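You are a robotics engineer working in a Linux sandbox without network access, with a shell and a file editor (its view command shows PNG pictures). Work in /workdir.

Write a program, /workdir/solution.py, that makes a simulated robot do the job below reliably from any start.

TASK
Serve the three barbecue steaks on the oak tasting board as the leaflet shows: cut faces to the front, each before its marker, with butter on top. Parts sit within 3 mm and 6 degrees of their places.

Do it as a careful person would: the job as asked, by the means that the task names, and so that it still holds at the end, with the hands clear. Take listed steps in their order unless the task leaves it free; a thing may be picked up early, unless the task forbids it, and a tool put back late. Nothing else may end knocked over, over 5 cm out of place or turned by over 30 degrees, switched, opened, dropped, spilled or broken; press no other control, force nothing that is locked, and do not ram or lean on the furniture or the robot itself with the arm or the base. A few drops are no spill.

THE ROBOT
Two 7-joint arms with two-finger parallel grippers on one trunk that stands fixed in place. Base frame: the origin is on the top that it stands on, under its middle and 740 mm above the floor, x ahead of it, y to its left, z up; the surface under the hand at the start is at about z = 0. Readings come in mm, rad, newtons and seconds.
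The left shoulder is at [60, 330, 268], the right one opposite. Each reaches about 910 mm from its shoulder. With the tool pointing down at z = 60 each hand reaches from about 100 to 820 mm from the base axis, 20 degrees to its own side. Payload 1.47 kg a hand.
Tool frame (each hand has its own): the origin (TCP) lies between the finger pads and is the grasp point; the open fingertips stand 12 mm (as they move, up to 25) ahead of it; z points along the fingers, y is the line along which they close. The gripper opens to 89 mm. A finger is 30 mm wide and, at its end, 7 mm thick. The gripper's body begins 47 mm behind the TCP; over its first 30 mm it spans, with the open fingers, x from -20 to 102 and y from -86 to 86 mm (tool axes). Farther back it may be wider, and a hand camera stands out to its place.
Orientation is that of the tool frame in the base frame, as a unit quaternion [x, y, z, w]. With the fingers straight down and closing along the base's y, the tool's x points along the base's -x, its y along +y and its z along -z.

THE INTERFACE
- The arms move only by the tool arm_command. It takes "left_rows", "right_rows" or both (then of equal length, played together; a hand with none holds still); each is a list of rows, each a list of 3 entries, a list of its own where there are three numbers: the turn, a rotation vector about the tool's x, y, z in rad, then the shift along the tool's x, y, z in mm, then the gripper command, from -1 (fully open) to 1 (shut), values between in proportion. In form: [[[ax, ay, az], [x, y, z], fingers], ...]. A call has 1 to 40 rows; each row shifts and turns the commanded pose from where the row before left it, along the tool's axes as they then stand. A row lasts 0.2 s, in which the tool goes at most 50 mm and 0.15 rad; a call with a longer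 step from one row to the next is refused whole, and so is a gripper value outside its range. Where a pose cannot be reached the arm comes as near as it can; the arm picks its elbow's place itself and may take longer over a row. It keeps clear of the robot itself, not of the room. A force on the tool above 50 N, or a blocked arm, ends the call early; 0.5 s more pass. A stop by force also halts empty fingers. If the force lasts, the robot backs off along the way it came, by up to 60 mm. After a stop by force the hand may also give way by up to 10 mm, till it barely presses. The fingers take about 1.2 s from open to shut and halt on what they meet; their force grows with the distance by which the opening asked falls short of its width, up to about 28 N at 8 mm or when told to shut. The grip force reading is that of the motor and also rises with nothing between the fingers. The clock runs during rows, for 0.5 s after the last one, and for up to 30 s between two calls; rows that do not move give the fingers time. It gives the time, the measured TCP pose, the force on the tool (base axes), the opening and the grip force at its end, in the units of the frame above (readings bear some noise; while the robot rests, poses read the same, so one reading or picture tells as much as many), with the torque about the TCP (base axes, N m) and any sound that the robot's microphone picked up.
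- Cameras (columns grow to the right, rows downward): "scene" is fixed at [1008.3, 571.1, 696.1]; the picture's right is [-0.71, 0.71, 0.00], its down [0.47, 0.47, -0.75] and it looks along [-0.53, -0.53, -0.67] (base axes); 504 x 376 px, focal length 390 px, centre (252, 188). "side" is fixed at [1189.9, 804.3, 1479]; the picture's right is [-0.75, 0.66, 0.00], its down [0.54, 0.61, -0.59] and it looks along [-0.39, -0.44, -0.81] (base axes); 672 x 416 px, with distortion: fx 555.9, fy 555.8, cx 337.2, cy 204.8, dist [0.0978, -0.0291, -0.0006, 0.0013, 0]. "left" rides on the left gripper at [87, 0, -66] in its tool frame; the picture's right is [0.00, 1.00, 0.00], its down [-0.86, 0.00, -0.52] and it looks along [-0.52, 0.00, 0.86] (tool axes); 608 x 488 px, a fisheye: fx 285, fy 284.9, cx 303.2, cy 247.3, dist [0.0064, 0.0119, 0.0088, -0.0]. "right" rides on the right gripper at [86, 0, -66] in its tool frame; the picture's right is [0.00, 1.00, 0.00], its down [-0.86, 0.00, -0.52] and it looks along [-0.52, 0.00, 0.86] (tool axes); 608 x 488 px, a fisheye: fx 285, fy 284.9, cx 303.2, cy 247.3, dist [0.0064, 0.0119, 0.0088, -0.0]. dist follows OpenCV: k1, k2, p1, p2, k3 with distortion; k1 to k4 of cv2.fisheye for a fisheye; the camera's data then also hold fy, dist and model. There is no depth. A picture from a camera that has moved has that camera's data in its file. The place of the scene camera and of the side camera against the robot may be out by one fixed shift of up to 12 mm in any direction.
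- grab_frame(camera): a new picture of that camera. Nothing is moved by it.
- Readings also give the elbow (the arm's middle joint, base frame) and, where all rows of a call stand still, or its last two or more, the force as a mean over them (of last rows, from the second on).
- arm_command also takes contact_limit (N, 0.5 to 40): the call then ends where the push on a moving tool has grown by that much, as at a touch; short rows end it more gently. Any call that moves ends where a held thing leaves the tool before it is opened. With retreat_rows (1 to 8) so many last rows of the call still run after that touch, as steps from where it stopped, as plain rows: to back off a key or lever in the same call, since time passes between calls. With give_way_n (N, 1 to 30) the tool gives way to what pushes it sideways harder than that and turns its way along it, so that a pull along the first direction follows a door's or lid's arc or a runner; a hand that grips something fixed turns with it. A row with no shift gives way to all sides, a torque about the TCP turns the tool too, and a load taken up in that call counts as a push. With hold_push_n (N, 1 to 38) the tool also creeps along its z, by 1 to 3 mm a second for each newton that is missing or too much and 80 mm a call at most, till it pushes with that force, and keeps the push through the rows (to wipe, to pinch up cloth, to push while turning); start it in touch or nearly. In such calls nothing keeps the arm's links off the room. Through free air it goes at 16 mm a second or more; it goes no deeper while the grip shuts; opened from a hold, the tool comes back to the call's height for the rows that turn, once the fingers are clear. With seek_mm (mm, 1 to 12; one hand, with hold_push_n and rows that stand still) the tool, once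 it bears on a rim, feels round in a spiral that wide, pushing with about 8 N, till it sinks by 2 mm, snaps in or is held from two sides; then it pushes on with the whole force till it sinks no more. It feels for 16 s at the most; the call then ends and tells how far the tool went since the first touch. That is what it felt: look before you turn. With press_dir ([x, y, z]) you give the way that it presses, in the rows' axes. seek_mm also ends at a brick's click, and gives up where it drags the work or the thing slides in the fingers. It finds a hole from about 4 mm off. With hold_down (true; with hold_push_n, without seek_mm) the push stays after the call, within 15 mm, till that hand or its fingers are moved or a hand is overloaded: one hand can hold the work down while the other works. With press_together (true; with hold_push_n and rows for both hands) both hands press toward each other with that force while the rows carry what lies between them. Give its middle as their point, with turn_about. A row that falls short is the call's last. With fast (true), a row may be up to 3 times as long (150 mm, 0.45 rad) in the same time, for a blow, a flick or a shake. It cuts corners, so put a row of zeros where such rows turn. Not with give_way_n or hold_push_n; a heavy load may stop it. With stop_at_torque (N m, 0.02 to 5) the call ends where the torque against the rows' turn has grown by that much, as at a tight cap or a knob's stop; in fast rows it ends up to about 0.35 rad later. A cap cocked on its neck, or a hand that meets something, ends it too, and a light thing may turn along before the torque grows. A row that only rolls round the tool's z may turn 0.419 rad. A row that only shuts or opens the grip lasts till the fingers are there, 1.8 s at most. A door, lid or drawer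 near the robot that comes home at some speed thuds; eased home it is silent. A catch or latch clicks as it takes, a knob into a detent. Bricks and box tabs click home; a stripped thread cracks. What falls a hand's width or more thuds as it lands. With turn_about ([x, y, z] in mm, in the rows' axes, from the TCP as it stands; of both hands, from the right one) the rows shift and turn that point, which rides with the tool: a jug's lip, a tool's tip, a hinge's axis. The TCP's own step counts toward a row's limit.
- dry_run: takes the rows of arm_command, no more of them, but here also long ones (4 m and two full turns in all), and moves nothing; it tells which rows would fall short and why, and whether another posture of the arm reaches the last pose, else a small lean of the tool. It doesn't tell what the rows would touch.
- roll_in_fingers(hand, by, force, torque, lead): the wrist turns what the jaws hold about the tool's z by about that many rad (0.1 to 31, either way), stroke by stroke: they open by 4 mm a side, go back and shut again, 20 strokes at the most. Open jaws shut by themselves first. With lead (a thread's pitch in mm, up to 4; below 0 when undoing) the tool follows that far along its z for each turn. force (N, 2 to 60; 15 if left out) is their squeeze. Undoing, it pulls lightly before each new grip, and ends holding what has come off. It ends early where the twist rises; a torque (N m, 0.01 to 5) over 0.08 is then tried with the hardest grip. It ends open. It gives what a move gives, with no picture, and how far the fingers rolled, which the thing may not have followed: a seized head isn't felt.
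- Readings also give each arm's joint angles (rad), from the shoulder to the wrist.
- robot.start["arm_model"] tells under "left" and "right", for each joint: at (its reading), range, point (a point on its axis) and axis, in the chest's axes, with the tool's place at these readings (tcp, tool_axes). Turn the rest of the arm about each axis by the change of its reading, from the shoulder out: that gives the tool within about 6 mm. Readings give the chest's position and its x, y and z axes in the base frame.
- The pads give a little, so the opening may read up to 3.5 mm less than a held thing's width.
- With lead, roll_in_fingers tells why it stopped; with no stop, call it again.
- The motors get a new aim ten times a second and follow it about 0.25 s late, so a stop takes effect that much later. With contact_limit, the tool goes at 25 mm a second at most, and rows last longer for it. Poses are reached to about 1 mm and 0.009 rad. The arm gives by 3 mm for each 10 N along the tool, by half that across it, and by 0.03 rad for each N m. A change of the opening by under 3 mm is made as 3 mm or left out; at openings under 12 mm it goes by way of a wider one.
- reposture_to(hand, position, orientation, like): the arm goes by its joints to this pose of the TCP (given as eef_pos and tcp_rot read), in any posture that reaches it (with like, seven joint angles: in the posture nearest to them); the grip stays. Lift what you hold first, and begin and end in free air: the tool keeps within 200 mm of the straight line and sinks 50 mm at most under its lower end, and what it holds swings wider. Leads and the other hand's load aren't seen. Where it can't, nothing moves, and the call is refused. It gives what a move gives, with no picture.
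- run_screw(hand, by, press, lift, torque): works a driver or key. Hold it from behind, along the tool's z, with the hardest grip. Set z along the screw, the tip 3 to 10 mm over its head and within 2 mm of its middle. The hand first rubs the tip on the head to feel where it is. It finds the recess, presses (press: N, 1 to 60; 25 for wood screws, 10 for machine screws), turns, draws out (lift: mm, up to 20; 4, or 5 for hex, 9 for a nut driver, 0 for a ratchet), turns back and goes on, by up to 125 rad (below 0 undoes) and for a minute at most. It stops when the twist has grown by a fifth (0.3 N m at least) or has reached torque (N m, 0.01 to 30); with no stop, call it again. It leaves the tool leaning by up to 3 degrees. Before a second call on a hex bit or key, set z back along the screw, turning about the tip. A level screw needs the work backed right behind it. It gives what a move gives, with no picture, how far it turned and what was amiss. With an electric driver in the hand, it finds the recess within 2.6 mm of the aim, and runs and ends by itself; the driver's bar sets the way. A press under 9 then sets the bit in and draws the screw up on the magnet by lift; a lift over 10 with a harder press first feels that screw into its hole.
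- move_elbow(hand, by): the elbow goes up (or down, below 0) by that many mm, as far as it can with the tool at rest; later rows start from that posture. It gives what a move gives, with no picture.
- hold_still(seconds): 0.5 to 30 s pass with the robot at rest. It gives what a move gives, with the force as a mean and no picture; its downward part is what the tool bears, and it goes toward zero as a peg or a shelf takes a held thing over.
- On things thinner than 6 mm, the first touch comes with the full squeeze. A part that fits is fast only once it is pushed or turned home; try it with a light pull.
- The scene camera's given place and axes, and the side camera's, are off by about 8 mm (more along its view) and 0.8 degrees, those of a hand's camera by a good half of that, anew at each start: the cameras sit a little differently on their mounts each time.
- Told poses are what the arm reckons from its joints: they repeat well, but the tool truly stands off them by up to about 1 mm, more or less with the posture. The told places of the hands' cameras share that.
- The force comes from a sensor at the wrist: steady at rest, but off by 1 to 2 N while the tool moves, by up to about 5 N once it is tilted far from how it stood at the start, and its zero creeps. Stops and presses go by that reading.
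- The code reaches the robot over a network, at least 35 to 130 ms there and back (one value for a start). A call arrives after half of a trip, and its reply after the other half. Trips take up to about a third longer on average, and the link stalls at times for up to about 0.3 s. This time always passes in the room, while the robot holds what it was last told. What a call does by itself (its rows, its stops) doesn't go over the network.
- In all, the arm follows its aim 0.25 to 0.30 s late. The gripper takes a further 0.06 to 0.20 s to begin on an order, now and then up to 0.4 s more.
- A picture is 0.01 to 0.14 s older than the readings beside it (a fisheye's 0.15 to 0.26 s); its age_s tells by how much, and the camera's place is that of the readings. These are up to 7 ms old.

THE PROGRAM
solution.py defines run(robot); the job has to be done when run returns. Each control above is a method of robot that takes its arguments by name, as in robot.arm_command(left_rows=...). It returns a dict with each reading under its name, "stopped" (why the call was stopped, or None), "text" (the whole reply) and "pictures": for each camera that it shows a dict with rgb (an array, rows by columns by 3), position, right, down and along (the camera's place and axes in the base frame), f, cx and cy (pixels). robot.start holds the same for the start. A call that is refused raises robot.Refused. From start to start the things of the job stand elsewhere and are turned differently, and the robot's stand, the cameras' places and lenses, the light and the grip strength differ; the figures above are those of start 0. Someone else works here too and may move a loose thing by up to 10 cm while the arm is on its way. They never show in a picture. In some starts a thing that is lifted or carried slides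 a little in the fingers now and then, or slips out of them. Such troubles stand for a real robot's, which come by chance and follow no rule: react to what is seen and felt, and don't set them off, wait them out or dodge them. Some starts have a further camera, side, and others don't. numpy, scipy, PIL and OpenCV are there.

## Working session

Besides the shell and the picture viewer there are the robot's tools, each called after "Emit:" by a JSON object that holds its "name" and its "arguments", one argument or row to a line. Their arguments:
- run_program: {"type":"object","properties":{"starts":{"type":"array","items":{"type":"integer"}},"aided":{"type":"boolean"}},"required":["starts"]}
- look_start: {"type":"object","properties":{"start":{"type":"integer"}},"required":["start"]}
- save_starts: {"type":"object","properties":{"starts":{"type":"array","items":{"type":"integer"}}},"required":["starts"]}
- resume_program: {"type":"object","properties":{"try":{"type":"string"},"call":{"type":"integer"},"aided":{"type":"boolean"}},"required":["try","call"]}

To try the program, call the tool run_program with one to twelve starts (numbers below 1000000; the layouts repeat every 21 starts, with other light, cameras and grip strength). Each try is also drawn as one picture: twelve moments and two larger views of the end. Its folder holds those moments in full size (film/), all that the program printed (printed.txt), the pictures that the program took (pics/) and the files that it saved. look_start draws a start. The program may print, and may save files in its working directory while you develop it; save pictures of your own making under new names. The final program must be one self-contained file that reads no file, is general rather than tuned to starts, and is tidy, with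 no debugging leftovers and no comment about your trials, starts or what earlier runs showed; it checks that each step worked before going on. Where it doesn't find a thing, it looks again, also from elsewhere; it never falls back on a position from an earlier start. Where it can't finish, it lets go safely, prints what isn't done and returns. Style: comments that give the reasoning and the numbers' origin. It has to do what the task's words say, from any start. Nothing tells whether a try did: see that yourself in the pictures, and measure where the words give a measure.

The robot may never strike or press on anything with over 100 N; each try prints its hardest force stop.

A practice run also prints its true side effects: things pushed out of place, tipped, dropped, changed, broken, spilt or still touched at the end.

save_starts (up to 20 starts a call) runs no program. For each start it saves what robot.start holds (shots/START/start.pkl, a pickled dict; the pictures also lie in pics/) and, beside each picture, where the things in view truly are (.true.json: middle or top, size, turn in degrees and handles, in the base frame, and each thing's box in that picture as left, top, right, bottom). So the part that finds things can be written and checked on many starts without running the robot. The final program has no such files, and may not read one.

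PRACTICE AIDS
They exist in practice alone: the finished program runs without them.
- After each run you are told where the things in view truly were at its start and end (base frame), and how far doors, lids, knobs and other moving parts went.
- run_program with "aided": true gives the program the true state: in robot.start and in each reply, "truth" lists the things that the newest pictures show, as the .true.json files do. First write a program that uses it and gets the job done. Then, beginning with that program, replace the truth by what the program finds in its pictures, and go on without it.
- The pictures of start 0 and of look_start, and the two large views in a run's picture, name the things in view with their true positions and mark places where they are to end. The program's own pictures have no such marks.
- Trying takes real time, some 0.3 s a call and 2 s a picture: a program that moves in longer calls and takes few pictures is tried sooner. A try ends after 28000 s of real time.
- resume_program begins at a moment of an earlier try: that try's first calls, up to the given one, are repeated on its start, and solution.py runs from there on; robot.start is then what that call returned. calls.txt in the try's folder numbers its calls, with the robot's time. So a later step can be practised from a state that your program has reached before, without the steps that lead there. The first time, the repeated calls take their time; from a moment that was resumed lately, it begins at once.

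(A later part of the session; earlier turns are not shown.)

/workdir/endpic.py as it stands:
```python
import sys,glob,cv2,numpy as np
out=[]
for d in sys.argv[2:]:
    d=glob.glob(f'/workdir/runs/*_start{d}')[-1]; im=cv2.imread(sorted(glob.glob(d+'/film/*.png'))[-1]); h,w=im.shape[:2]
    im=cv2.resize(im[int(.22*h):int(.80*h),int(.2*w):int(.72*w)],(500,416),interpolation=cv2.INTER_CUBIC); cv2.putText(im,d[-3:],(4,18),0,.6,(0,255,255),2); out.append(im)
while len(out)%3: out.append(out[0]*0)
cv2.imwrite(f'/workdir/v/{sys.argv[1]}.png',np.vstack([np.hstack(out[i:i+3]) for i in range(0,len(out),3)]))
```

```bash
cd /workdir && export OMP_NUM_THREADS=1 OPENBLAS_NUM_THREADS=1; python endpic.py end340 340 343 345 346 347 348; timeout 500 python tall.py 340 341 342 343 344 345 346 348 349 2>&1 | tail -12
```

```text
340 4 views: bottle 2.1 mm 2.9 deg (0.48) | mill 1.2 mm 1.4 deg (0.49) | brush 0.7 mm 0.5 deg (0.55)
341 4 views: bottle 2.7 mm 2.4 deg (0.51) | mill 2.0 mm 1.3 deg (0.47) | brush 1.2 mm 0.4 deg (0.48)
342 4 views: bottle 2.0 mm 4.3 deg (0.54) | mill 1.3 mm 0.9 deg (0.53) | brush 1.4 mm 0.3 deg (0.54)
343 4 views: bottle 1.0 mm 1.7 deg (0.61) | mill 0.6 mm 0.3 deg (0.63) | brush 1.9 mm 0.9 deg (0.56)
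344 4 views: bottle 0.1 mm 2.3 deg (0.47) | mill 1.0 mm 1.0 deg (0.40) | brush 0.5 mm 0.5 deg (0.46)
345 4 views: bottle 1.4 mm 4.8 deg (0.47) | mill 1.0 mm 1.1 deg (0.41) | brush 0.9 mm 0.3 deg (0.47)
346 4 views: bottle 0.9 mm 4.0 deg (0.50) | mill 0.7 mm 1.2 deg (0.43) | brush 0.5 mm 0.2 deg (0.48)
348 4 views: bottle 1.9 mm 2.2 deg (0.54) | mill 0.8 mm 0.6 deg (0.52) | brush 0.2 mm 0.4 deg (0.56)
349 4 views: bottle 1.3 mm 3.0 deg (0.53) | mill 0.9 mm 1.0 deg (0.49) | brush 0.9 mm 0.6 deg (0.57)
```

View /workdir/v/end340.png

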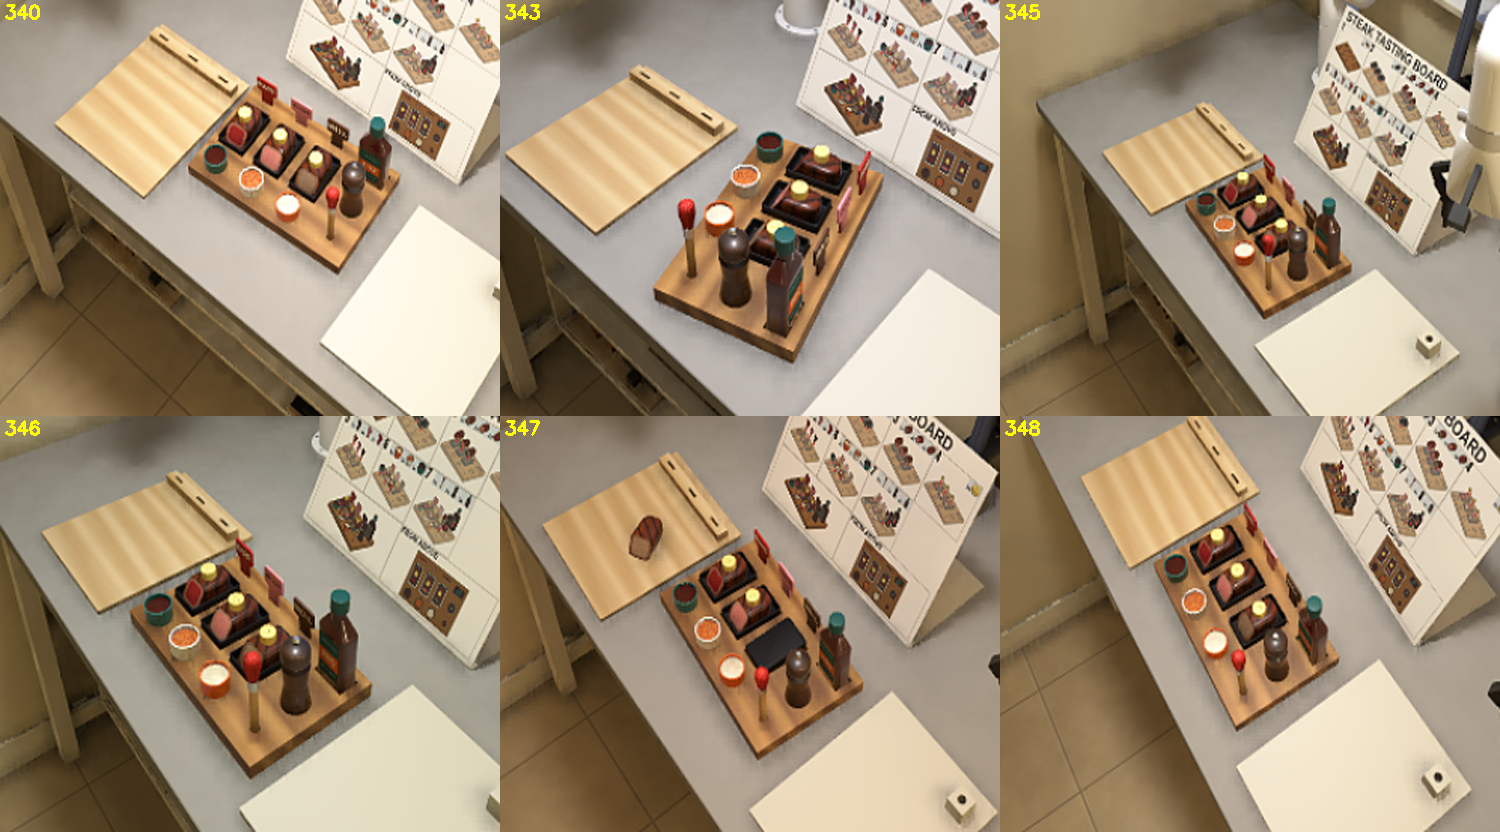

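View /workdir/runs/033_start347/film.png

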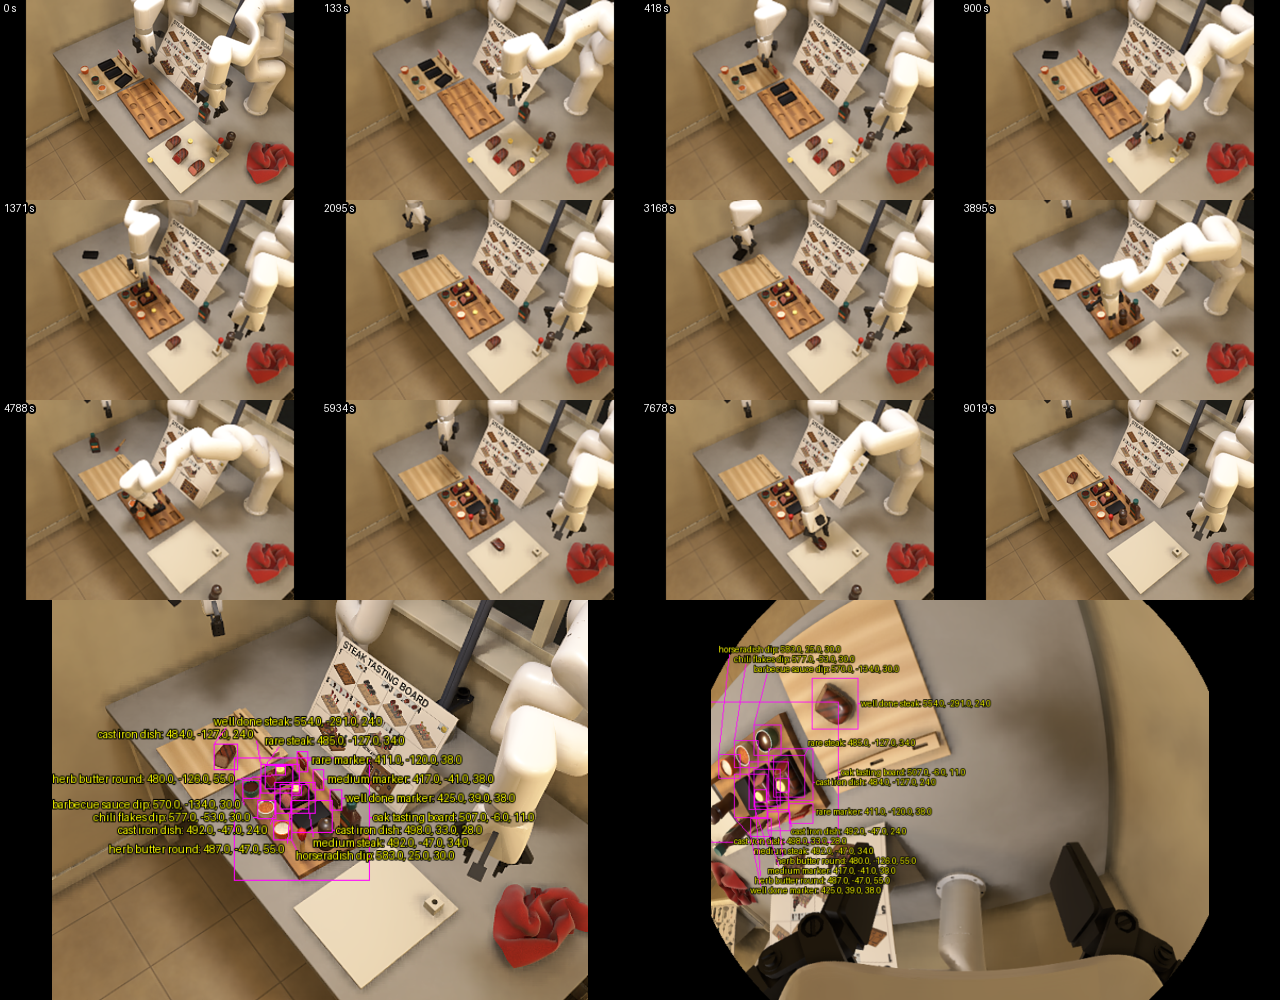

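```bash
cd /workdir && ls runs/033_start347/film runs/033_start346/film; ls runs/033_start347/pics | head -6; head -5 runs/033_start347/calls.txt; grep -n -i -E "thud|left the|sound" runs/033_start347/calls.txt | head -20; echo; grep -n -i -E "thud|left the|sound" runs/033_start346/calls.txt | head; uniq -c runs/033_start347/printed.txt | sed -n 30,60p
```

```text
runs/033_start346/film:
00_0s.png
01_78s.png
02_263s.png
03_497s.png
04_841s.png
05_1152s.png
06_1747s.png
07_2386s.png
08_2931s.png
09_3440s.png
10_4225s.png
11_4816s.png

runs/033_start347/film:
00_0s.png
01_133s.png
02_418s.png
03_900s.png
04_1371s.png
05_2095s.png
06_3168s.png
07_3895s.png
08_4788s.png
09_5934s.png
10_7678s.png
11_9019s.png
000_left.json
000_left.png
000_right.json
000_right.png
000_scene.json
000_scene.png
1 1.2 s arm_command
2 5.1 s reposture_to
3 6.3 s arm_command
4 10.2 s reposture_to
5 13.0 s arm_command

      1 the dish was set down again
      3 the dish did not go down to its place
      1 the dish was set down again
      3 the well steak did not go down to its place
      1 the well steak was set down again
      3 the well steak did not go down to its place
      1 the well steak was set down again
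      3 the well steak did not go down to its place
      1 the well steak was set down again
      3 the well steak did not go down to its place
      1 the well steak was set down again
      2 the well steak slipped out of the fingers
      3 the well steak did not go down to its place
      1 the well steak was set down again
      3 the well steak did not go down to its place
      1 the well steak was set down again
      3 the well steak did not go down to its place
      1 the well steak was set down again
      3 the well steak did not go down to its place
      1 the well steak was set down again
      3 the well steak did not go down to its place
      1 the well steak was set down again
      3 the well steak did not go down to its place
      1 the well steak was set down again
      1 the well steak slipped out of the fingers
      3 the well steak did not go down to its place
      1 the well steak was set down again
      3 the well steak did not go down to its place
      1 the well steak was set down again
      3 the well steak did not go down to its place
      1 the well steak was set down again
```

```bash
cd /workdir && sed -n 420,1000p solution.py
```

```text
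class View:
    """A picture from a hand's fisheye camera, with the tool's pose at that moment."""

    def __init__(self, picture, arm):
        self.rgb = np.asarray(picture["rgb"], np.uint8)
        self.size = np.array(self.rgb.shape[1::-1])
        self.focal = np.array([picture["f"], picture.get("fy", picture["f"])])
        self.centre = np.array([picture["cx"], picture["cy"]])
        self.dist = picture["dist"]
        self.arm, self.tool, self.loaded = arm, arm.pose, bool(arm.load)
        self.hand = Thing("hand", hand_shape(round(arm.opening), seen=True), arm.pose)
        self.coarse = cv2.blur(self.rgb, (COARSE, COARSE))[1::COARSE, 1::COARSE]

    @property
    def eye(self):
        return self.tool @ self.arm.mount

    def bend(self, angle):
        square, (k1, k2, k3, k4) = angle * angle, self.dist
        return 1 + square * (k1 + square * (k2 + square * (k3 + square * k4)))

    def pixels(self, local):
        off_axis = np.hypot(local[..., 0], local[..., 1]) + 1e-9
        angle = np.arctan2(off_axis, local[..., 2])
        return local[..., :2] * (angle * self.bend(angle) / off_axis)[..., None] * self.focal + self.centre

    def project(self, points):
        return self.pixels(moved(inv(self.eye), points))

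    def inside(self, pixels):
        """Which pixels lie within the lens's circle and above the gripper's body, which fills the lowest rows."""
        framed = ((pixels > 5) & (pixels < self.size - [6, 68])).all(-1)
        return framed & (norm(pixels - self.centre, axis=-1) < 1.05 * self.focal[0])

    def cell(self, pixels):
        """The index of the coarse cell for each pixel."""
        column, row = np.moveaxis((np.clip(pixels, 0, self.size - 3) + 0.5).astype(int) // COARSE, -1, 0)
        return row * self.coarse.shape[1] + column

    def balance(self, things):
        """Finds the picture's colour cast as the commonest misfit of the large surfaces."""
        points = np.mgrid[150:710:12, -700:700:12, 0:1].reshape(3, -1).T
        points = points[self.inside(self.project(points))]
        _, _, colours = first_hits(self.eye[:3, 3], points, [self.hand] + things)
        large = np.isin(colours, [COLOUR[name] for name in ("table", "oak", "pine", "tray")])
        misfit = tone(self.coarse.reshape(-1, 3)[self.cell(self.project(points[large]))]) - TYPICAL[colours[large]]
        scaled = misfit / [0.3, 0.04, 0.04]
        near = np.exp(-0.5 * cdist(scaled[::8], scaled, "sqeuclidean"))
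        # The table is grey and everything else here is warmer, so bluer misfits get the benefit of doubt.
        best = (near.sum(1) * np.exp(3 * (misfit[::8, 2] - misfit[::8, 1]))).argmax()
        self.cast = near[best] @ misfit / near[best].sum()
        self.codes = self.encode(self.coarse).ravel()

    def encode(self, rgb):
        """Cells of balanced tone. Red is the first channel to overflow, which must not turn white into cyan."""
        tones = tone(rgb) - self.cast
        full = rgb[..., 0] > 248
        tones[full] = np.clip(tones[full], [-9, 0, -9], [9, 9, 0])
        return tone_cell(tones)

    def expect(self, things):
        """Sets, for each coarse cell, how far off the known things are and how well they explain it."""
        pixels = np.stack(np.meshgrid(*[np.arange(1, n, COARSE) for n in self.size]), -1).reshape(-1, 2)
        bent = norm((pixels - self.centre) / self.focal, axis=1) + 1e-9
        angle = bent / self.bend(bent / self.bend(bent))
        local = np.c_[(pixels - self.centre) / self.focal * (np.sin(angle) / bent)[:, None], np.cos(angle)]
        self.depth, _, colours = first_hits(self.eye[:3, 3], moved(self.eye, local), [self.hand] + things)
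        # The leaflet shows pictures of the very things that are looked for, and the cloth has their red.
        self.depth[~self.inside(pixels) | np.isin(colours, [COLOUR["paper"], COLOUR["cloth"]])] = 0
        self.background = np.logaddexp(LIKELY[colours, self.codes], LIKELY[COLOUR["unknown"], self.codes] - 1)


def first_hits(eye, points, things):
    """For the ray through each point: how far it goes, and the thing (by index) and colour that it meets."""
    rays = unit(points - eye)
    nearest, who, colour = np.full(len(rays), np.inf), np.full(len(rays), -1), np.full(len(rays), COLOUR["floor"])

    def passing(centre, radius, among):
        along = rays[among] @ (centre - eye)
        return among[(norm(centre - eye) ** 2 - along ** 2 < radius ** 2) & (along > -radius)]

    for index, thing in enumerate(things):
        near = passing(thing.centre, thing.shape.radius, np.arange(len(rays)))
        for solid in thing.shape.solids if len(near) else ():
            close = passing(moved(thing.pose, solid.middle), solid.radius, near)
            if len(close):
                distance = solid.entry((eye - thing.pose[:3, 3]) @ thing.pose[:3, :3], rays[close] @ thing.pose[:3, :3])
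                first = distance < nearest[close]
                nearest[close[first]], who[close[first]], colour[close[first]] = distance[first], index, solid.colour
    return nearest, who, colour


def paint(shape, poses, views):
    """For each pose: how much better than the background the shape explains its pixels, and their number."""
    merit, area = np.zeros((2, len(poses)))
    for view in views:
        local = inv(view.eye) @ poses
        turns = local[:, :3, :3].transpose(0, 2, 1)
        points = shape.skin @ turns + local[:, None, :3, 3]
        facing = -np.sum(points * (shape.normals @ turns), axis=2)
        pose, point = np.nonzero(facing > 0)
        distance, cells = norm(points[pose, point], axis=1), view.cell(view.pixels(points[pose, point]))
        visible = distance < view.depth[cells] + 8
        size = facing[pose, point] / distance ** 3 * visible * (shape.spacing * view.focal[0]) ** 2
        odds = np.clip(LIKELY[shape.colours[point], view.codes[cells]] - view.background[cells], -3, 3)
        merit += np.bincount(pose, size * odds, len(poses))
        area += np.bincount(pose, size, len(poses))
    return merit, area


class Edges:
    """Points about 3 pixels apart on the edges that a thing should show in a view."""

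    def __init__(self, thing, view, others):
        self.view, eye, shape = view, view.eye[:3, 3], thing.shape
        local_eye = moved(inv(thing.pose), eye)
        if shape.rims:
            # Of a board, only the edges of its top face: those at its foot are blurred by shadows.
            loops = [oblong(*np.ptp(shape.corners, axis=0)[:2], BOARD_TOP)] + [rim[::-1] for rim in shape.rims]
            lines = np.vstack([np.stack([loop, np.roll(loop, -1, 0)], 1) for loop in loops])
            pieces = [(lines, np.cross(lines[:, 1] - lines[:, 0], Z), True)]
        else:
            pieces = [(*solid.creases(local_eye, thing.pose[2, :3]), True) for solid in shape.bulk]
            for solid in shape.bulk:
                lines = solid.outline(local_eye)
                pieces.append((lines, lines[:, 0] - solid.middle, False))
        lines, outward = (np.vstack([piece[k] for piece in pieces]) for k in (0, 1))
        crease = np.repeat([piece[2] for piece in pieces], [len(piece[0]) for piece in pieces])
        across = np.cross(lines[:, 1] - lines[:, 0], lines[:, 0] - local_eye)
        lengths = norm(across, axis=1) / norm(lines.mean(1) - local_eye, axis=1) ** 2 * view.focal[0]
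        ends = np.cumsum(np.r_[0, lengths])
        stations = np.arange(1.5, ends[-1], max(3, ends[-1] / 500))
        line = np.searchsorted(ends, stations) - 1
        share = ((stations - ends[line]) / lengths[line])[:, None]
        points = moved(thing.pose, lines[line, 0] * (1 - share) + lines[line, 1] * share)
        normals = unit(across * np.sign((across * outward).sum(1))[:, None])[line] @ thing.pose[:3, :3].T
        pixels = view.project(points)
        steps = view.project(points + normals) - pixels
        scale = norm(steps, axis=1)  # pixels for each mm
        scene = [thing, view.hand] + [other for other in others if other is not thing]
        margin = normals * (1.5 / scale)[:, None]
        depth, who, colour = first_hits(eye, np.vstack([points - margin, points + margin]), scene)
        (owner, behind), (inner, outer) = np.split(who, 2), np.split(colour, 2)
        foremost = np.minimum(*np.split(depth, 2)) > norm(points - eye, axis=1) - 6 - 8 / scale
        keep = view.inside(pixels) & (owner == 0) & (behind != 1) & foremost & ((inner != outer) | crease[line])
        self.points, self.normals, self.pixels, self.scale = points[keep], normals[keep], pixels[keep], scale[keep]
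        self.directions, self.inner, self.outer = unit(steps[keep]), inner[keep], outer[keep]
        self.hidden = np.sum(view.inside(pixels) & (owner > 1))
        self.shaded = view.loaded and not shape.rims

    def search(self, reach):
        """Looks across each edge for the picture's own; sets where it is (mm outward) and how clear."""
        offsets = np.arange(-reach - 4, reach + 4.1, 0.5)
        along = self.directions[:, None, ::-1] * [1, -1]
        line = self.pixels[:, None] + offsets[:, None] * self.directions[:, None]
        profile = np.mean([cv2.remap(self.view.rgb, np.float32(line + side * along), None, cv2.INTER_CUBIC)
                           for side in (-1, 0, 1)], axis=0)
        slope = gaussian_filter1d(profile, 1.2, axis=1, order=1) * 2
        # A wall is darker than the top beside it, unless that is in the hand's shadow; any other edge has the
        # thing's colour on its inner side.
        crease = (self.inner == self.outer)[:, None]
        strength = np.where(crease & (not self.shaded), -slope.sum(2) / 1.73, norm(slope, axis=2))
        codes = self.view.encode(profile)
        own = np.tanh((LIKELY[self.inner[:, None], codes] - LIKELY[self.outer[:, None], codes]) / 3)
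        own = gaussian_filter1d(own, 1.5, axis=1)
        fitting = np.where(crease, 1, np.clip(0.4 + np.roll(own, 5, 1) - np.roll(own, -5, 1), 0.05, 1))
        peak = (strength >= np.roll(strength, 1, 1)) & (strength > np.roll(strength, -1, 1)) & (abs(offsets) <= reach)
        merit = peak * np.sqrt(np.maximum(strength, 0)) * fitting * np.exp(-0.5 * (offsets / reach) ** 2)
        best, rows = merit[:, 1:-1].argmax(1) + 1, np.arange(len(merit))
        a, b, c = (strength[rows, best + k] for k in (-1, 0, 1))
        self.found = (offsets[best] + 0.25 * np.clip((a - c) / np.minimum(a - 2 * b + c, -1e-6), -2, 2)) / self.scale
        self.weight = np.clip((b * peak[rows, best] - 3) / 10, 0, 1) * fitting[rows, best]


def fit(thing, views, others, slack, reaches=(6, 4, 2.5, 2), frame=None):
    """Moves a thing till its edges lie on those in the views; gives the share of them that do.

    slack is how far its pose may be out, along (mm) and about (degrees) the axes of frame.
    """
    frame = shift(*thing.centre) if frame is None else frame
    start, change = thing.pose, np.zeros(6)
    stiffness = np.diag(1 / np.r_[slack[:3], np.radians(slack[3:])] ** 2)
    share = 0
    for reach in reaches:
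        edges = [Edges(thing, view, others) for view in views]
        hidden, edges = sum(e.hidden for e in edges), [e for e in edges if len(e.points)]
        if not edges:
            return 0
        for e in edges:
            e.search(reach)
        points, normals, scale, found, weight = (np.concatenate([getattr(e, name) for e in edges])
                                                 for name in ("points", "normals", "scale", "found", "weight"))
        normals = normals @ frame[:3, :3]
        arms = moved(inv(frame), points) - change[:3]
        slopes = np.c_[normals, np.cross(arms, normals)] * scale[:, None]
        step = np.zeros(6)
        for width in (reach, reach / 2, reach / 4, reach / 4):
            miss = found * scale - slopes @ step
            trust = weight / (1 + (miss / width) ** 2)
            step = np.linalg.solve(slopes.T * trust @ slopes + stiffness,
                                   slopes.T * trust @ (found * scale) - stiffness @ change)
        change = np.r_[change[:3] + step[:3], turn_of(turn(step[3:]) @ turn(change[3:]))]
        thing.pose = frame @ shift(*change[:3]) @ turn(change[3:]) @ inv(frame) @ start
        share = np.sum(weight * np.exp(-miss ** 2)) / (len(miss) + hidden / 3 + 10)  # a glimpse proves little
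    return share


def calibrate(arm, views, board, others):
    """Finds how a hand's camera sits from views of the board at several turns of the wrist."""
    seen = []
    for view in views:
        # Till now the camera's own error shifts the board by 10 mm and more, and it may be taken the wrong way round.
        for angle, x, y in itertools.product((0, 180), (0, -15, 15), (0, -15, 15)):
            guess = Thing(board.name, board.shape, shift(x, y) @ board.pose @ about(Z, angle))
            if fit(guess, [view], others, (8, 8, 6, 1, 1, 1), (12, 9, 6, 4, 3, 2, 2)) > 0.65:
                seen.append((view.tool, inv(view.eye) @ guess.pose))
                board.pose = board.pose @ about(Z, angle)
                break
    if len(seen) < 3:
        return False

    def misses(x):
        mount, pose = MOUNT @ shift(*x[:3]) @ turn(x[3:6]), board.pose @ shift(*x[6:9]) @ turn(x[9:])
        errors = [inv(pose) @ tool @ mount @ relative for tool, relative in seen]
        # The joints place the tool within 0.4 mm; the board lies flat on the top, which is at z = 0.
        return np.concatenate([np.r_[e[:3, 3] / [0.4, 0.4, 0.4], turn_of(e) / 0.004] for e in errors]
                              + [[pose[2, 3] / 0.5], pose[2, :2] / 0.004, x[:3] / 10, x[3:6] / 0.02])

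    result = least_squares(misses, np.zeros(12), x_scale="jac")
    x = result.x
    arm.mount = MOUNT @ shift(*x[:3]) @ turn(x[3:6])
    board.pose = board.pose @ shift(*x[6:9]) @ turn(x[9:])
    return abs(result.fun).max() < 6


# ---------------------------------------------------------------- the arms

OPEN = 89.0
# The camera on its stalk as the robot's description gives it; the survey finds how it really sits.
MOUNT = shift(86.6, 0, -66) @ about(Y, -31.2) @ about(Z, 90)
# The upper arm is about 47 mm thick round these points (along it, toward the other arm): it bulges at the shoulder.
UPPER_ARM = np.array([(along, share * min(72, 115 - 0.39 * along))
                      for along in range(0, 291, 14) for share in (0, 0.5, 1)])


class Arm:
    """One arm with its gripper and camera."""

    def __init__(self, robot, side):
        self.robot, self.side = robot, side
        self.sign = 1 if side == "left" else -1
        self.model = {key: np.array(value, float) for key, value in robot.start["arm_model"][side].items()}
        self.chest = shift(*robot.start["chest position"])
        self.chest[:3, :3] = np.transpose(robot.start["chest axes"])
        self.shoulder = moved(self.chest, self.model["point"][0])
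        # At rest the hand waits high over its own end of the table, out of the other arm's way.
        self.home = shift(430, 470 * self.sign, 310) @ turn(Z * (self.bearing([430, 470 * self.sign]) + pi)) @ DOWN
< truncated lines 260-307 >
...lved[key] is None:
            return None
        joints, tool = self.solved[key]
        roll = atan2(pose[:3, 0] @ tool[:3, 1], pose[:3, 0] @ tool[:3, 0])
        way = np.sign(self.model["axis"][6] @ self.model["tool_axes"][2])
        return np.r_[joints[:6], wrapped(roll * way)]

    def reach_for(self, place, direction):
        """Damped least squares on the joints that set the tool's place and direction. The elbow is kept high, and
        turned a little inward as the arm stretches, which lifts the upper arm's bulge off the leaflet's corner."""
        free = [0, 1, 3, 4, 5]
        joints = np.array([-self.sign * self.bearing(place), 0, 0, 2, 0, 1.2, 0])
        for _ in range(30):
            joints[2] = -0.5 * max(joints[1], 0)
            tool, points, axes = self.chain(joints)
            miss = np.r_[place - tool[:3, 3], 200 * (direction - tool[:3, 2])]
            if norm(miss) < 1:
                low, high = self.model["range"].T
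                # The arm is straight with its wrist 649 mm from the shoulder; the wrist flips where joint 6 is zero.
                easy = norm(points[4] - self.shoulder) < 638 and joints[5] > 0.25
                return (joints, tool) if easy and np.all((joints > low + 0.15) & (joints < high - 0.15)) else None
            slope = np.c_[np.cross(axes, tool[:3, 3] - points), 200 * np.cross(axes, tool[:3, 2])]
            slope[1] -= 0.5 * slope[2] * (joints[1] > 0)
            step = np.linalg.solve(slope[free] @ slope[free].T + 100 * np.eye(5), slope[free] @ miss)
            joints[free] += step * min(1, 0.5 / norm(step))
        return None

    def elbow_room(self, joints):
        """How far the upper arm stays from the fence."""
        _, points, axes = self.chain(joints)
        inward = -axes[1] * np.sign(axes[1, 1]) * self.sign
        return cdist(points[0] + UPPER_ARM @ [unit(points[2] - points[0]), inward], self.fence).min() - 47

    def reaches(self, pose, back=0.9):
        """Whether a pose is in easy reach. The last joint ends at 3.05 rad, the other arm needs its room, and the
        upper arm may lean only so many rad toward the wall behind the robot."""
        joints = self.posture(pose) if self.sign * pose[1, 3] > -290 and self.overhang(pose[None])[0] < 0 else None
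        return (joints is not None and abs(joints[6]) < 2.75 and joints[1] > -back
                and (joints[1] < 0.3 or self.elbow_room(joints) > 3))

    def shuns(self, pose):
        """How often something went wrong at about this pose."""
        return sum(norm((pose - failed)[:2, 3]) < 40 and gap(pose, failed)[1] < 25 for failed in self.shunned)

    def overhang(self, poses):
        """For each pose, how far hand and wrist stand out past a line 25 mm short of the wall."""
        return (self.sign * (hand_shape(60).corners @ poses[:, 1, :3].T + poses[:, 1, 3])).max(0) - self.wall + 25

    def drift(self, joints, poses):
        """The joint angles at the end of a way, as the robot finds them: by the least change at each step."""
        for pose in poses:
            for _ in range(2):
                tool, points, axes = self.chain(joints)
                slope = np.c_[np.cross(axes, tool[:3, 3] - points), 1000 * axes]
                miss = np.r_[pose[:3, 3] - tool[:3, 3], 1000 * turn_of(pose @ inv(tool))]
                joints = joints + slope @ np.linalg.solve(slope.T @ slope + 100 * np.eye(6), miss)
        return joints

    def line(self, start, end):
        """Poses about 10 mm apart from here to a pose, turning the way round that the last joint allows."""
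        tilts = [swing(-Z, pose[:3, 2]) for pose in (start, end)]
        level = [turn(-tilt) @ pose @ DOWN for tilt, pose in zip(tilts, (start, end))]
        yaws = [atan2(pose[1, 0], pose[0, 0]) for pose in level]
        sweep = self.bearing(end[:3, 3]) - self.bearing(start[:3, 3])
        expected = self.sign * (self.posture(end)[6] - self.joints[6]) + sweep
        spin = expected + wrapped(yaws[1] - yaws[0] - expected)
        way, tip = end[:3, 3] - start[:3, 3], tilts[1] - tilts[0]
        count = 2 + int(max(norm(way) / 10, np.hypot(spin, norm(tip)) / 0.08))
        return np.array([shift(*start[:3, 3] + s * way) @ turn(tilts[0] + s * tip) @ turn(Z * (yaws[0] + s * spin))
                         for s in np.linspace(0, 1, count)]) @ DOWN

    @staticmethod
    def paced(way, pace):
        """The poses of the rows along a way, at so many mm and at most 8 degrees a row (0.15 rad are allowed)."""
        steps = np.array([gap(a, b) for a, b in zip(way, way[1:])])
        effort = np.cumsum(np.r_[0, (steps / [pace, 8]).max(1) + 1e-6])
        if effort[-1] < 0.005:
            return []
        # Fast moves speed up and slow down over two rows, so that nothing is jerked in the fingers.
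        top = 3 if pace > 5 else 1
        count = ceil(effort[-1]) + top - 1
        speeds = np.minimum(np.minimum(np.arange(count) + 1, count - np.arange(count)), top)
        stations = np.interp(np.cumsum(speeds) / speeds.sum() * effort[-1], effort, np.arange(len(way))) - 1e-9
        return [between(way[int(s)], way[int(s) + 1], s % 1) for s in stations]

    def row(self, step):
        return [turn_of(step).tolist(), step[:3, 3].tolist(), float(1 - 2 * self.asked / OPEN)]

    def play(self, poses, **options):
        """Runs one row for each pose; False if the robot stopped on the way."""
        for first in range(0, len(poses), 40):
            part = poses[first:first + 40]
            rows = [self.row(inv(a) @ b) for a, b in zip([self.aim] + part, part)]
            reply = self.robot.arm_command(**{self.side + "_rows": rows}, **options)
            self.aim = part[-1]
            self.track(reply)
            if self.stopped:
                return False
        return True

    def fly(self, poses):
        """Plays rows that lead through free air."""
        if not self.play(poses):
            self.shunned.append(poses[-1])
            raise Trouble(f"the {self.side} arm {self.stopped}")

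    def glide(self, goal, pace):
        """A short straight move."""
        self.fly(self.paced([self.aim, goal], pace))

    def rise(self, height):
        """Lifts the tool, at first very gently."""
        levels = [z for z in (1, 3, 7, *range(13, ceil(height), 10)) if z < height] + [height]
        self.fly([shift(z=z) @ self.aim for z in levels])

    def feel(self, depth, force, step):
        """Goes down in rows of so many mm and stops at a touch; True if there was none."""
        count = max(1, ceil(abs(depth) / step))
        return self.play([shift(z=-depth * k / count) @ self.aim for k in range(1, count + 1)], contact_limit=force)

    def bear_down(self, poses, force, **options):
        """Runs rows while the robot keeps up a downward push."""
        self.play(poses, hold_push_n=force, press_dir=(-self.pose[2, :3]).tolist(), **options)
        self.aim, self.readings = self.pose, 1

    def trim(self, goal, point, within):
        """Nudges the tool till the readings put a point that rides on it over where it is at the goal."""
        for _ in range(4):
            miss = (moved(goal, point) - moved(self.pose, point)) * [1, 1, 0]
            if norm(miss) < within:
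                break
            self.glide(shift(*0.75 * miss) @ self.aim, 5)

    def grip(self, width):
        self.asked = width
        self.play([self.aim] * 3)

    def picture(self):
        # A fisheye picture is up to 0.26 s old, so the arm has to have rested that long.
        self.note(self.robot.hold_still(seconds=0.5))
        return View(self.robot.grab_frame(camera=self.side)["pictures"][self.side], self)

    def reposture(self, pose, joints):
        self.note(self.robot.reposture_to(hand=self.side, position=pose[:3, 3].tolist(), like=joints.tolist(),
                                          orientation=Rotation.from_matrix(pose[:3, :3]).as_quat().tolist()))
        self.aim, self.readings = self.pose if self.stopped else pose, 1
        if self.stopped:
            raise Trouble(f"the {self.side} arm {self.stopped}")

    def travel(self, up, across, down):
        """Plays three stretches of rows. The elbow wanders on the way, so it is set halfway across, if need be, to
        arrive in the planned posture; in small steps, because the tool sags while the joints turn."""
        half = len(across) // 2
        before, after = up + across[:half], across[half:] + down
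        if after and (planned := self.posture(after[-1])) is not None:
            arrival = self.drift(self.joints, before + after)
            tight = self.elbow_room(arrival) < 35 or abs(arrival[6]) > 2.7 or arrival[1] < -0.5 or arrival[5] < 0.3
            if abs(planned - arrival)[2] > (0.15 if tight else 0.55):
                middle = (before or [self.aim])[-1]
                self.fly(before)
                before, wanted = [], self.drift(planned, after[-2::-1] + [middle])
                for joints in np.linspace(self.joints, wanted, ceil(abs(wanted - self.joints)[2] / 0.3) + 1)[1:]:
                    self.reposture(middle, joints)
        self.fly(before + after)


# ---------------------------------------------------------------- finding things

class Kind(Shape):
    """A sort of thing: its shape, the ways it may lie, and how many turns about its axis leave it the same."""

    def __init__(self, name, solids, attitudes=(), fold=1, rims=()):
        super().__init__(solids, rims)
        self.name, self.fold = name, fold
        self.attitudes = [np.eye(4)] + [about(axis, angle) for axis, angle in attitudes]

    def tumbles(self):
        """Attitudes 45 degrees apart, for a part that has fallen and may lean anyhow."""
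        rolls = range(0, 360 // self.fold, 45) if self.fold else [0]
        leaning = [about(X, tilt) @ about(Z, roll) for tilt in (45, 90, 135) for roll in rolls]
        return leaning + [np.eye(4), about(X, 180)]

    def equivalents(self, pose):
        """The poses that look the same as this one."""
        count = self.fold or 24
        return np.array([pose @ about(Z, 360 * k / count) for k in range(count)])

    def off(self, pose, goal):
        """How far, in mm at its middle and in degrees, a thing of this kind is from a goal."""
        distance = norm(moved(pose, self.middle) - moved(goal, self.middle))
        if self.fold == ROUND:
            return distance, lean(inv(goal) @ pose)
        return distance, min(gap(pose, same)[1] for same in self.equivalents(goal))


ROUND = 0  # as a fold: the same at every turn
BOARD = Kind("board", board(), rims=RIMS)
LEAFLET = Kind("leaflet", leaflet())
TRAYS = [Kind("pine tray", pine_tray()), Kind("white tray", white_tray())]
DISH = Kind("dish", dish(), [], 2)
STEAKS = [Kind(f"{name} steak", steak(name), [(Y, 40), (Y, -40), (Y, 90), (Y, -90), (X, 180)])
          for name in ("rare", "medium", "well")]
BUTTER = Kind("butter", butter(), [(X, 40), (X, 90)], ROUND)
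MARKERS = [Kind(f"{name} marker", marker(colour), [(X, 90)], 2)
           for name, colour in (("rare", "red"), ("medium", "pink"), ("well", "brown"))]
DIPS = [Kind(f"{name} dip", dip(cup, filling), [(X, 20), (X, 90)], ROUND) for name, cup, filling in
        (("barbecue", "green", "barbecue"), ("chili", "white", "chili"), ("horseradish", "orange", "cream"))]
BOTTLE = Kind("bottle", bottle(), [(X, 90), (Y, 90)], 2)
MILL = Kind("mill", mill(), [(X, 91.5)], ROUND)
BRUSH = Kind("brush", brush(), [(X, 87.5)], ROUND)
# Things of one shape are looked for together and then told apart by their colours.
FAMILIES = [[BOARD], [LEAFLET], TRAYS[:1], TRAYS[1:], [DISH], STEAKS, [BUTTER], [BOTTLE], [MILL], [BRUSH], DIPS,
            MARKERS]
LARGE, TALL = [BOARD, LEAFLET, *TRAYS], [BOTTLE, MILL, BRUSH]
EVERYWHERE = (180, -660), (760, 660)  # the table's top in front of the robot, as far as the hands reach
RANDOM = np.random.default_rng(0)


def ground(places, things):
    """The height of the topmost known surface at each place."""
    sky = np.array([500, 0, 1e6])
    points = np.c_[places[:, :2], np.zeros(len(places))]
    return norm(points - sky, axis=1) - first_hits(sky, points, things)[0]


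def best_views(views, place, count):
    """The nearest views that show a place clear of the fingers."""
    def shows(view):
        return view.inside(view.project(place)) and first_hits(view.eye[:3, 3], place[None], [view.hand])[1][0] < 0

    return sorted(filter(shows, views), key=lambda view: norm(view.eye[:3, 3] - place))[:count]


def plan(views, points, colours):
    """How far the views agree that each point shows one of these colours, as log odds against the background."""
    total, count = np.zeros((2, len(points)))
    for view in views:
        cells = view.cell(view.project(points))
        seen = norm(points - view.eye[:3, 3], axis=1) < np.minimum(view.depth[cells] + 8, 650)
        total += seen * np.clip(LIKELY[np.c_[colours], view.codes[cells]].max(0) - view.background[cells], -3, 3)
        count += seen
    return (total - 2) / (count + 1)


def wide_area(views, colour, low, high, border):
    """The largest area of a colour, as a list with one slab; empty if it is no larger than a part."""
    grid = np.mgrid[0:900:6, -900:900:6, 0:1][..., 0].transpose(1, 2, 0) + max(high / 2, 0) * Z
    odds = plan(views, grid.reshape(-1, 3), [COLOUR[colour]]).reshape(grid.shape[:2])
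    areas, _ = label(binary_opening(odds > 0.5, np.ones((3, 3))))
    sizes = np.bincount(areas[areas > 0], minlength=1)
    if sizes.max() * 6 ** 2 < 90 ** 2:
        return []
    outline = cv2.convexHull(np.float32(grid[maximum_filter(areas == sizes.argmax(), 1 + border // 3), :2]))
    return [slab(colour, cv2.approxPolyDP(outline, 5, True)[:, 0], low, high)]


def seeds(kind, views, known, region):
    """Places at which the views agree on a patch of the kind's colours, the clearest first."""
    (low, high), step = region, 12 if kind in LARGE else 4
    grid = np.mgrid[low[0]:high[0]:step, low[1]:high[1]:step].transpose(1, 2, 0)
    places = grid.reshape(-1, 2)
    floor, found = ground(places, known), []
    size = np.sort(kind.high - kind.low)[1] / step
    # One level is just over what lies there, the other near the top of a thing that stands in a holder.
    for level in (np.maximum(floor, 0) + 6, np.clip(floor, 0, 12) + 0.8 * kind.high[2]):
        points = np.c_[places, level]
        odds = np.where(floor > -1, plan(views, points, np.unique(kind.colours)), -1).reshape(grid.shape[:2])
        patch = gaussian_filter(np.maximum(odds, -0.5), size / 6)
        patch -= 0.5 * np.maximum(gaussian_filter(odds, size), 0)  # wide areas of the colour are something else
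        peaks = np.flatnonzero((patch == maximum_filter(patch, ceil(size))) & (patch > -0.3))
        found += [(patch.flat[i], points[i]) for i in peaks]
    chosen = []
    for _, place in sorted(found, key=lambda item: -item[0]):
        if all(norm(place[:2] - other[:2]) > size * step / 2 for other in chosen):
            chosen.append(place)
```

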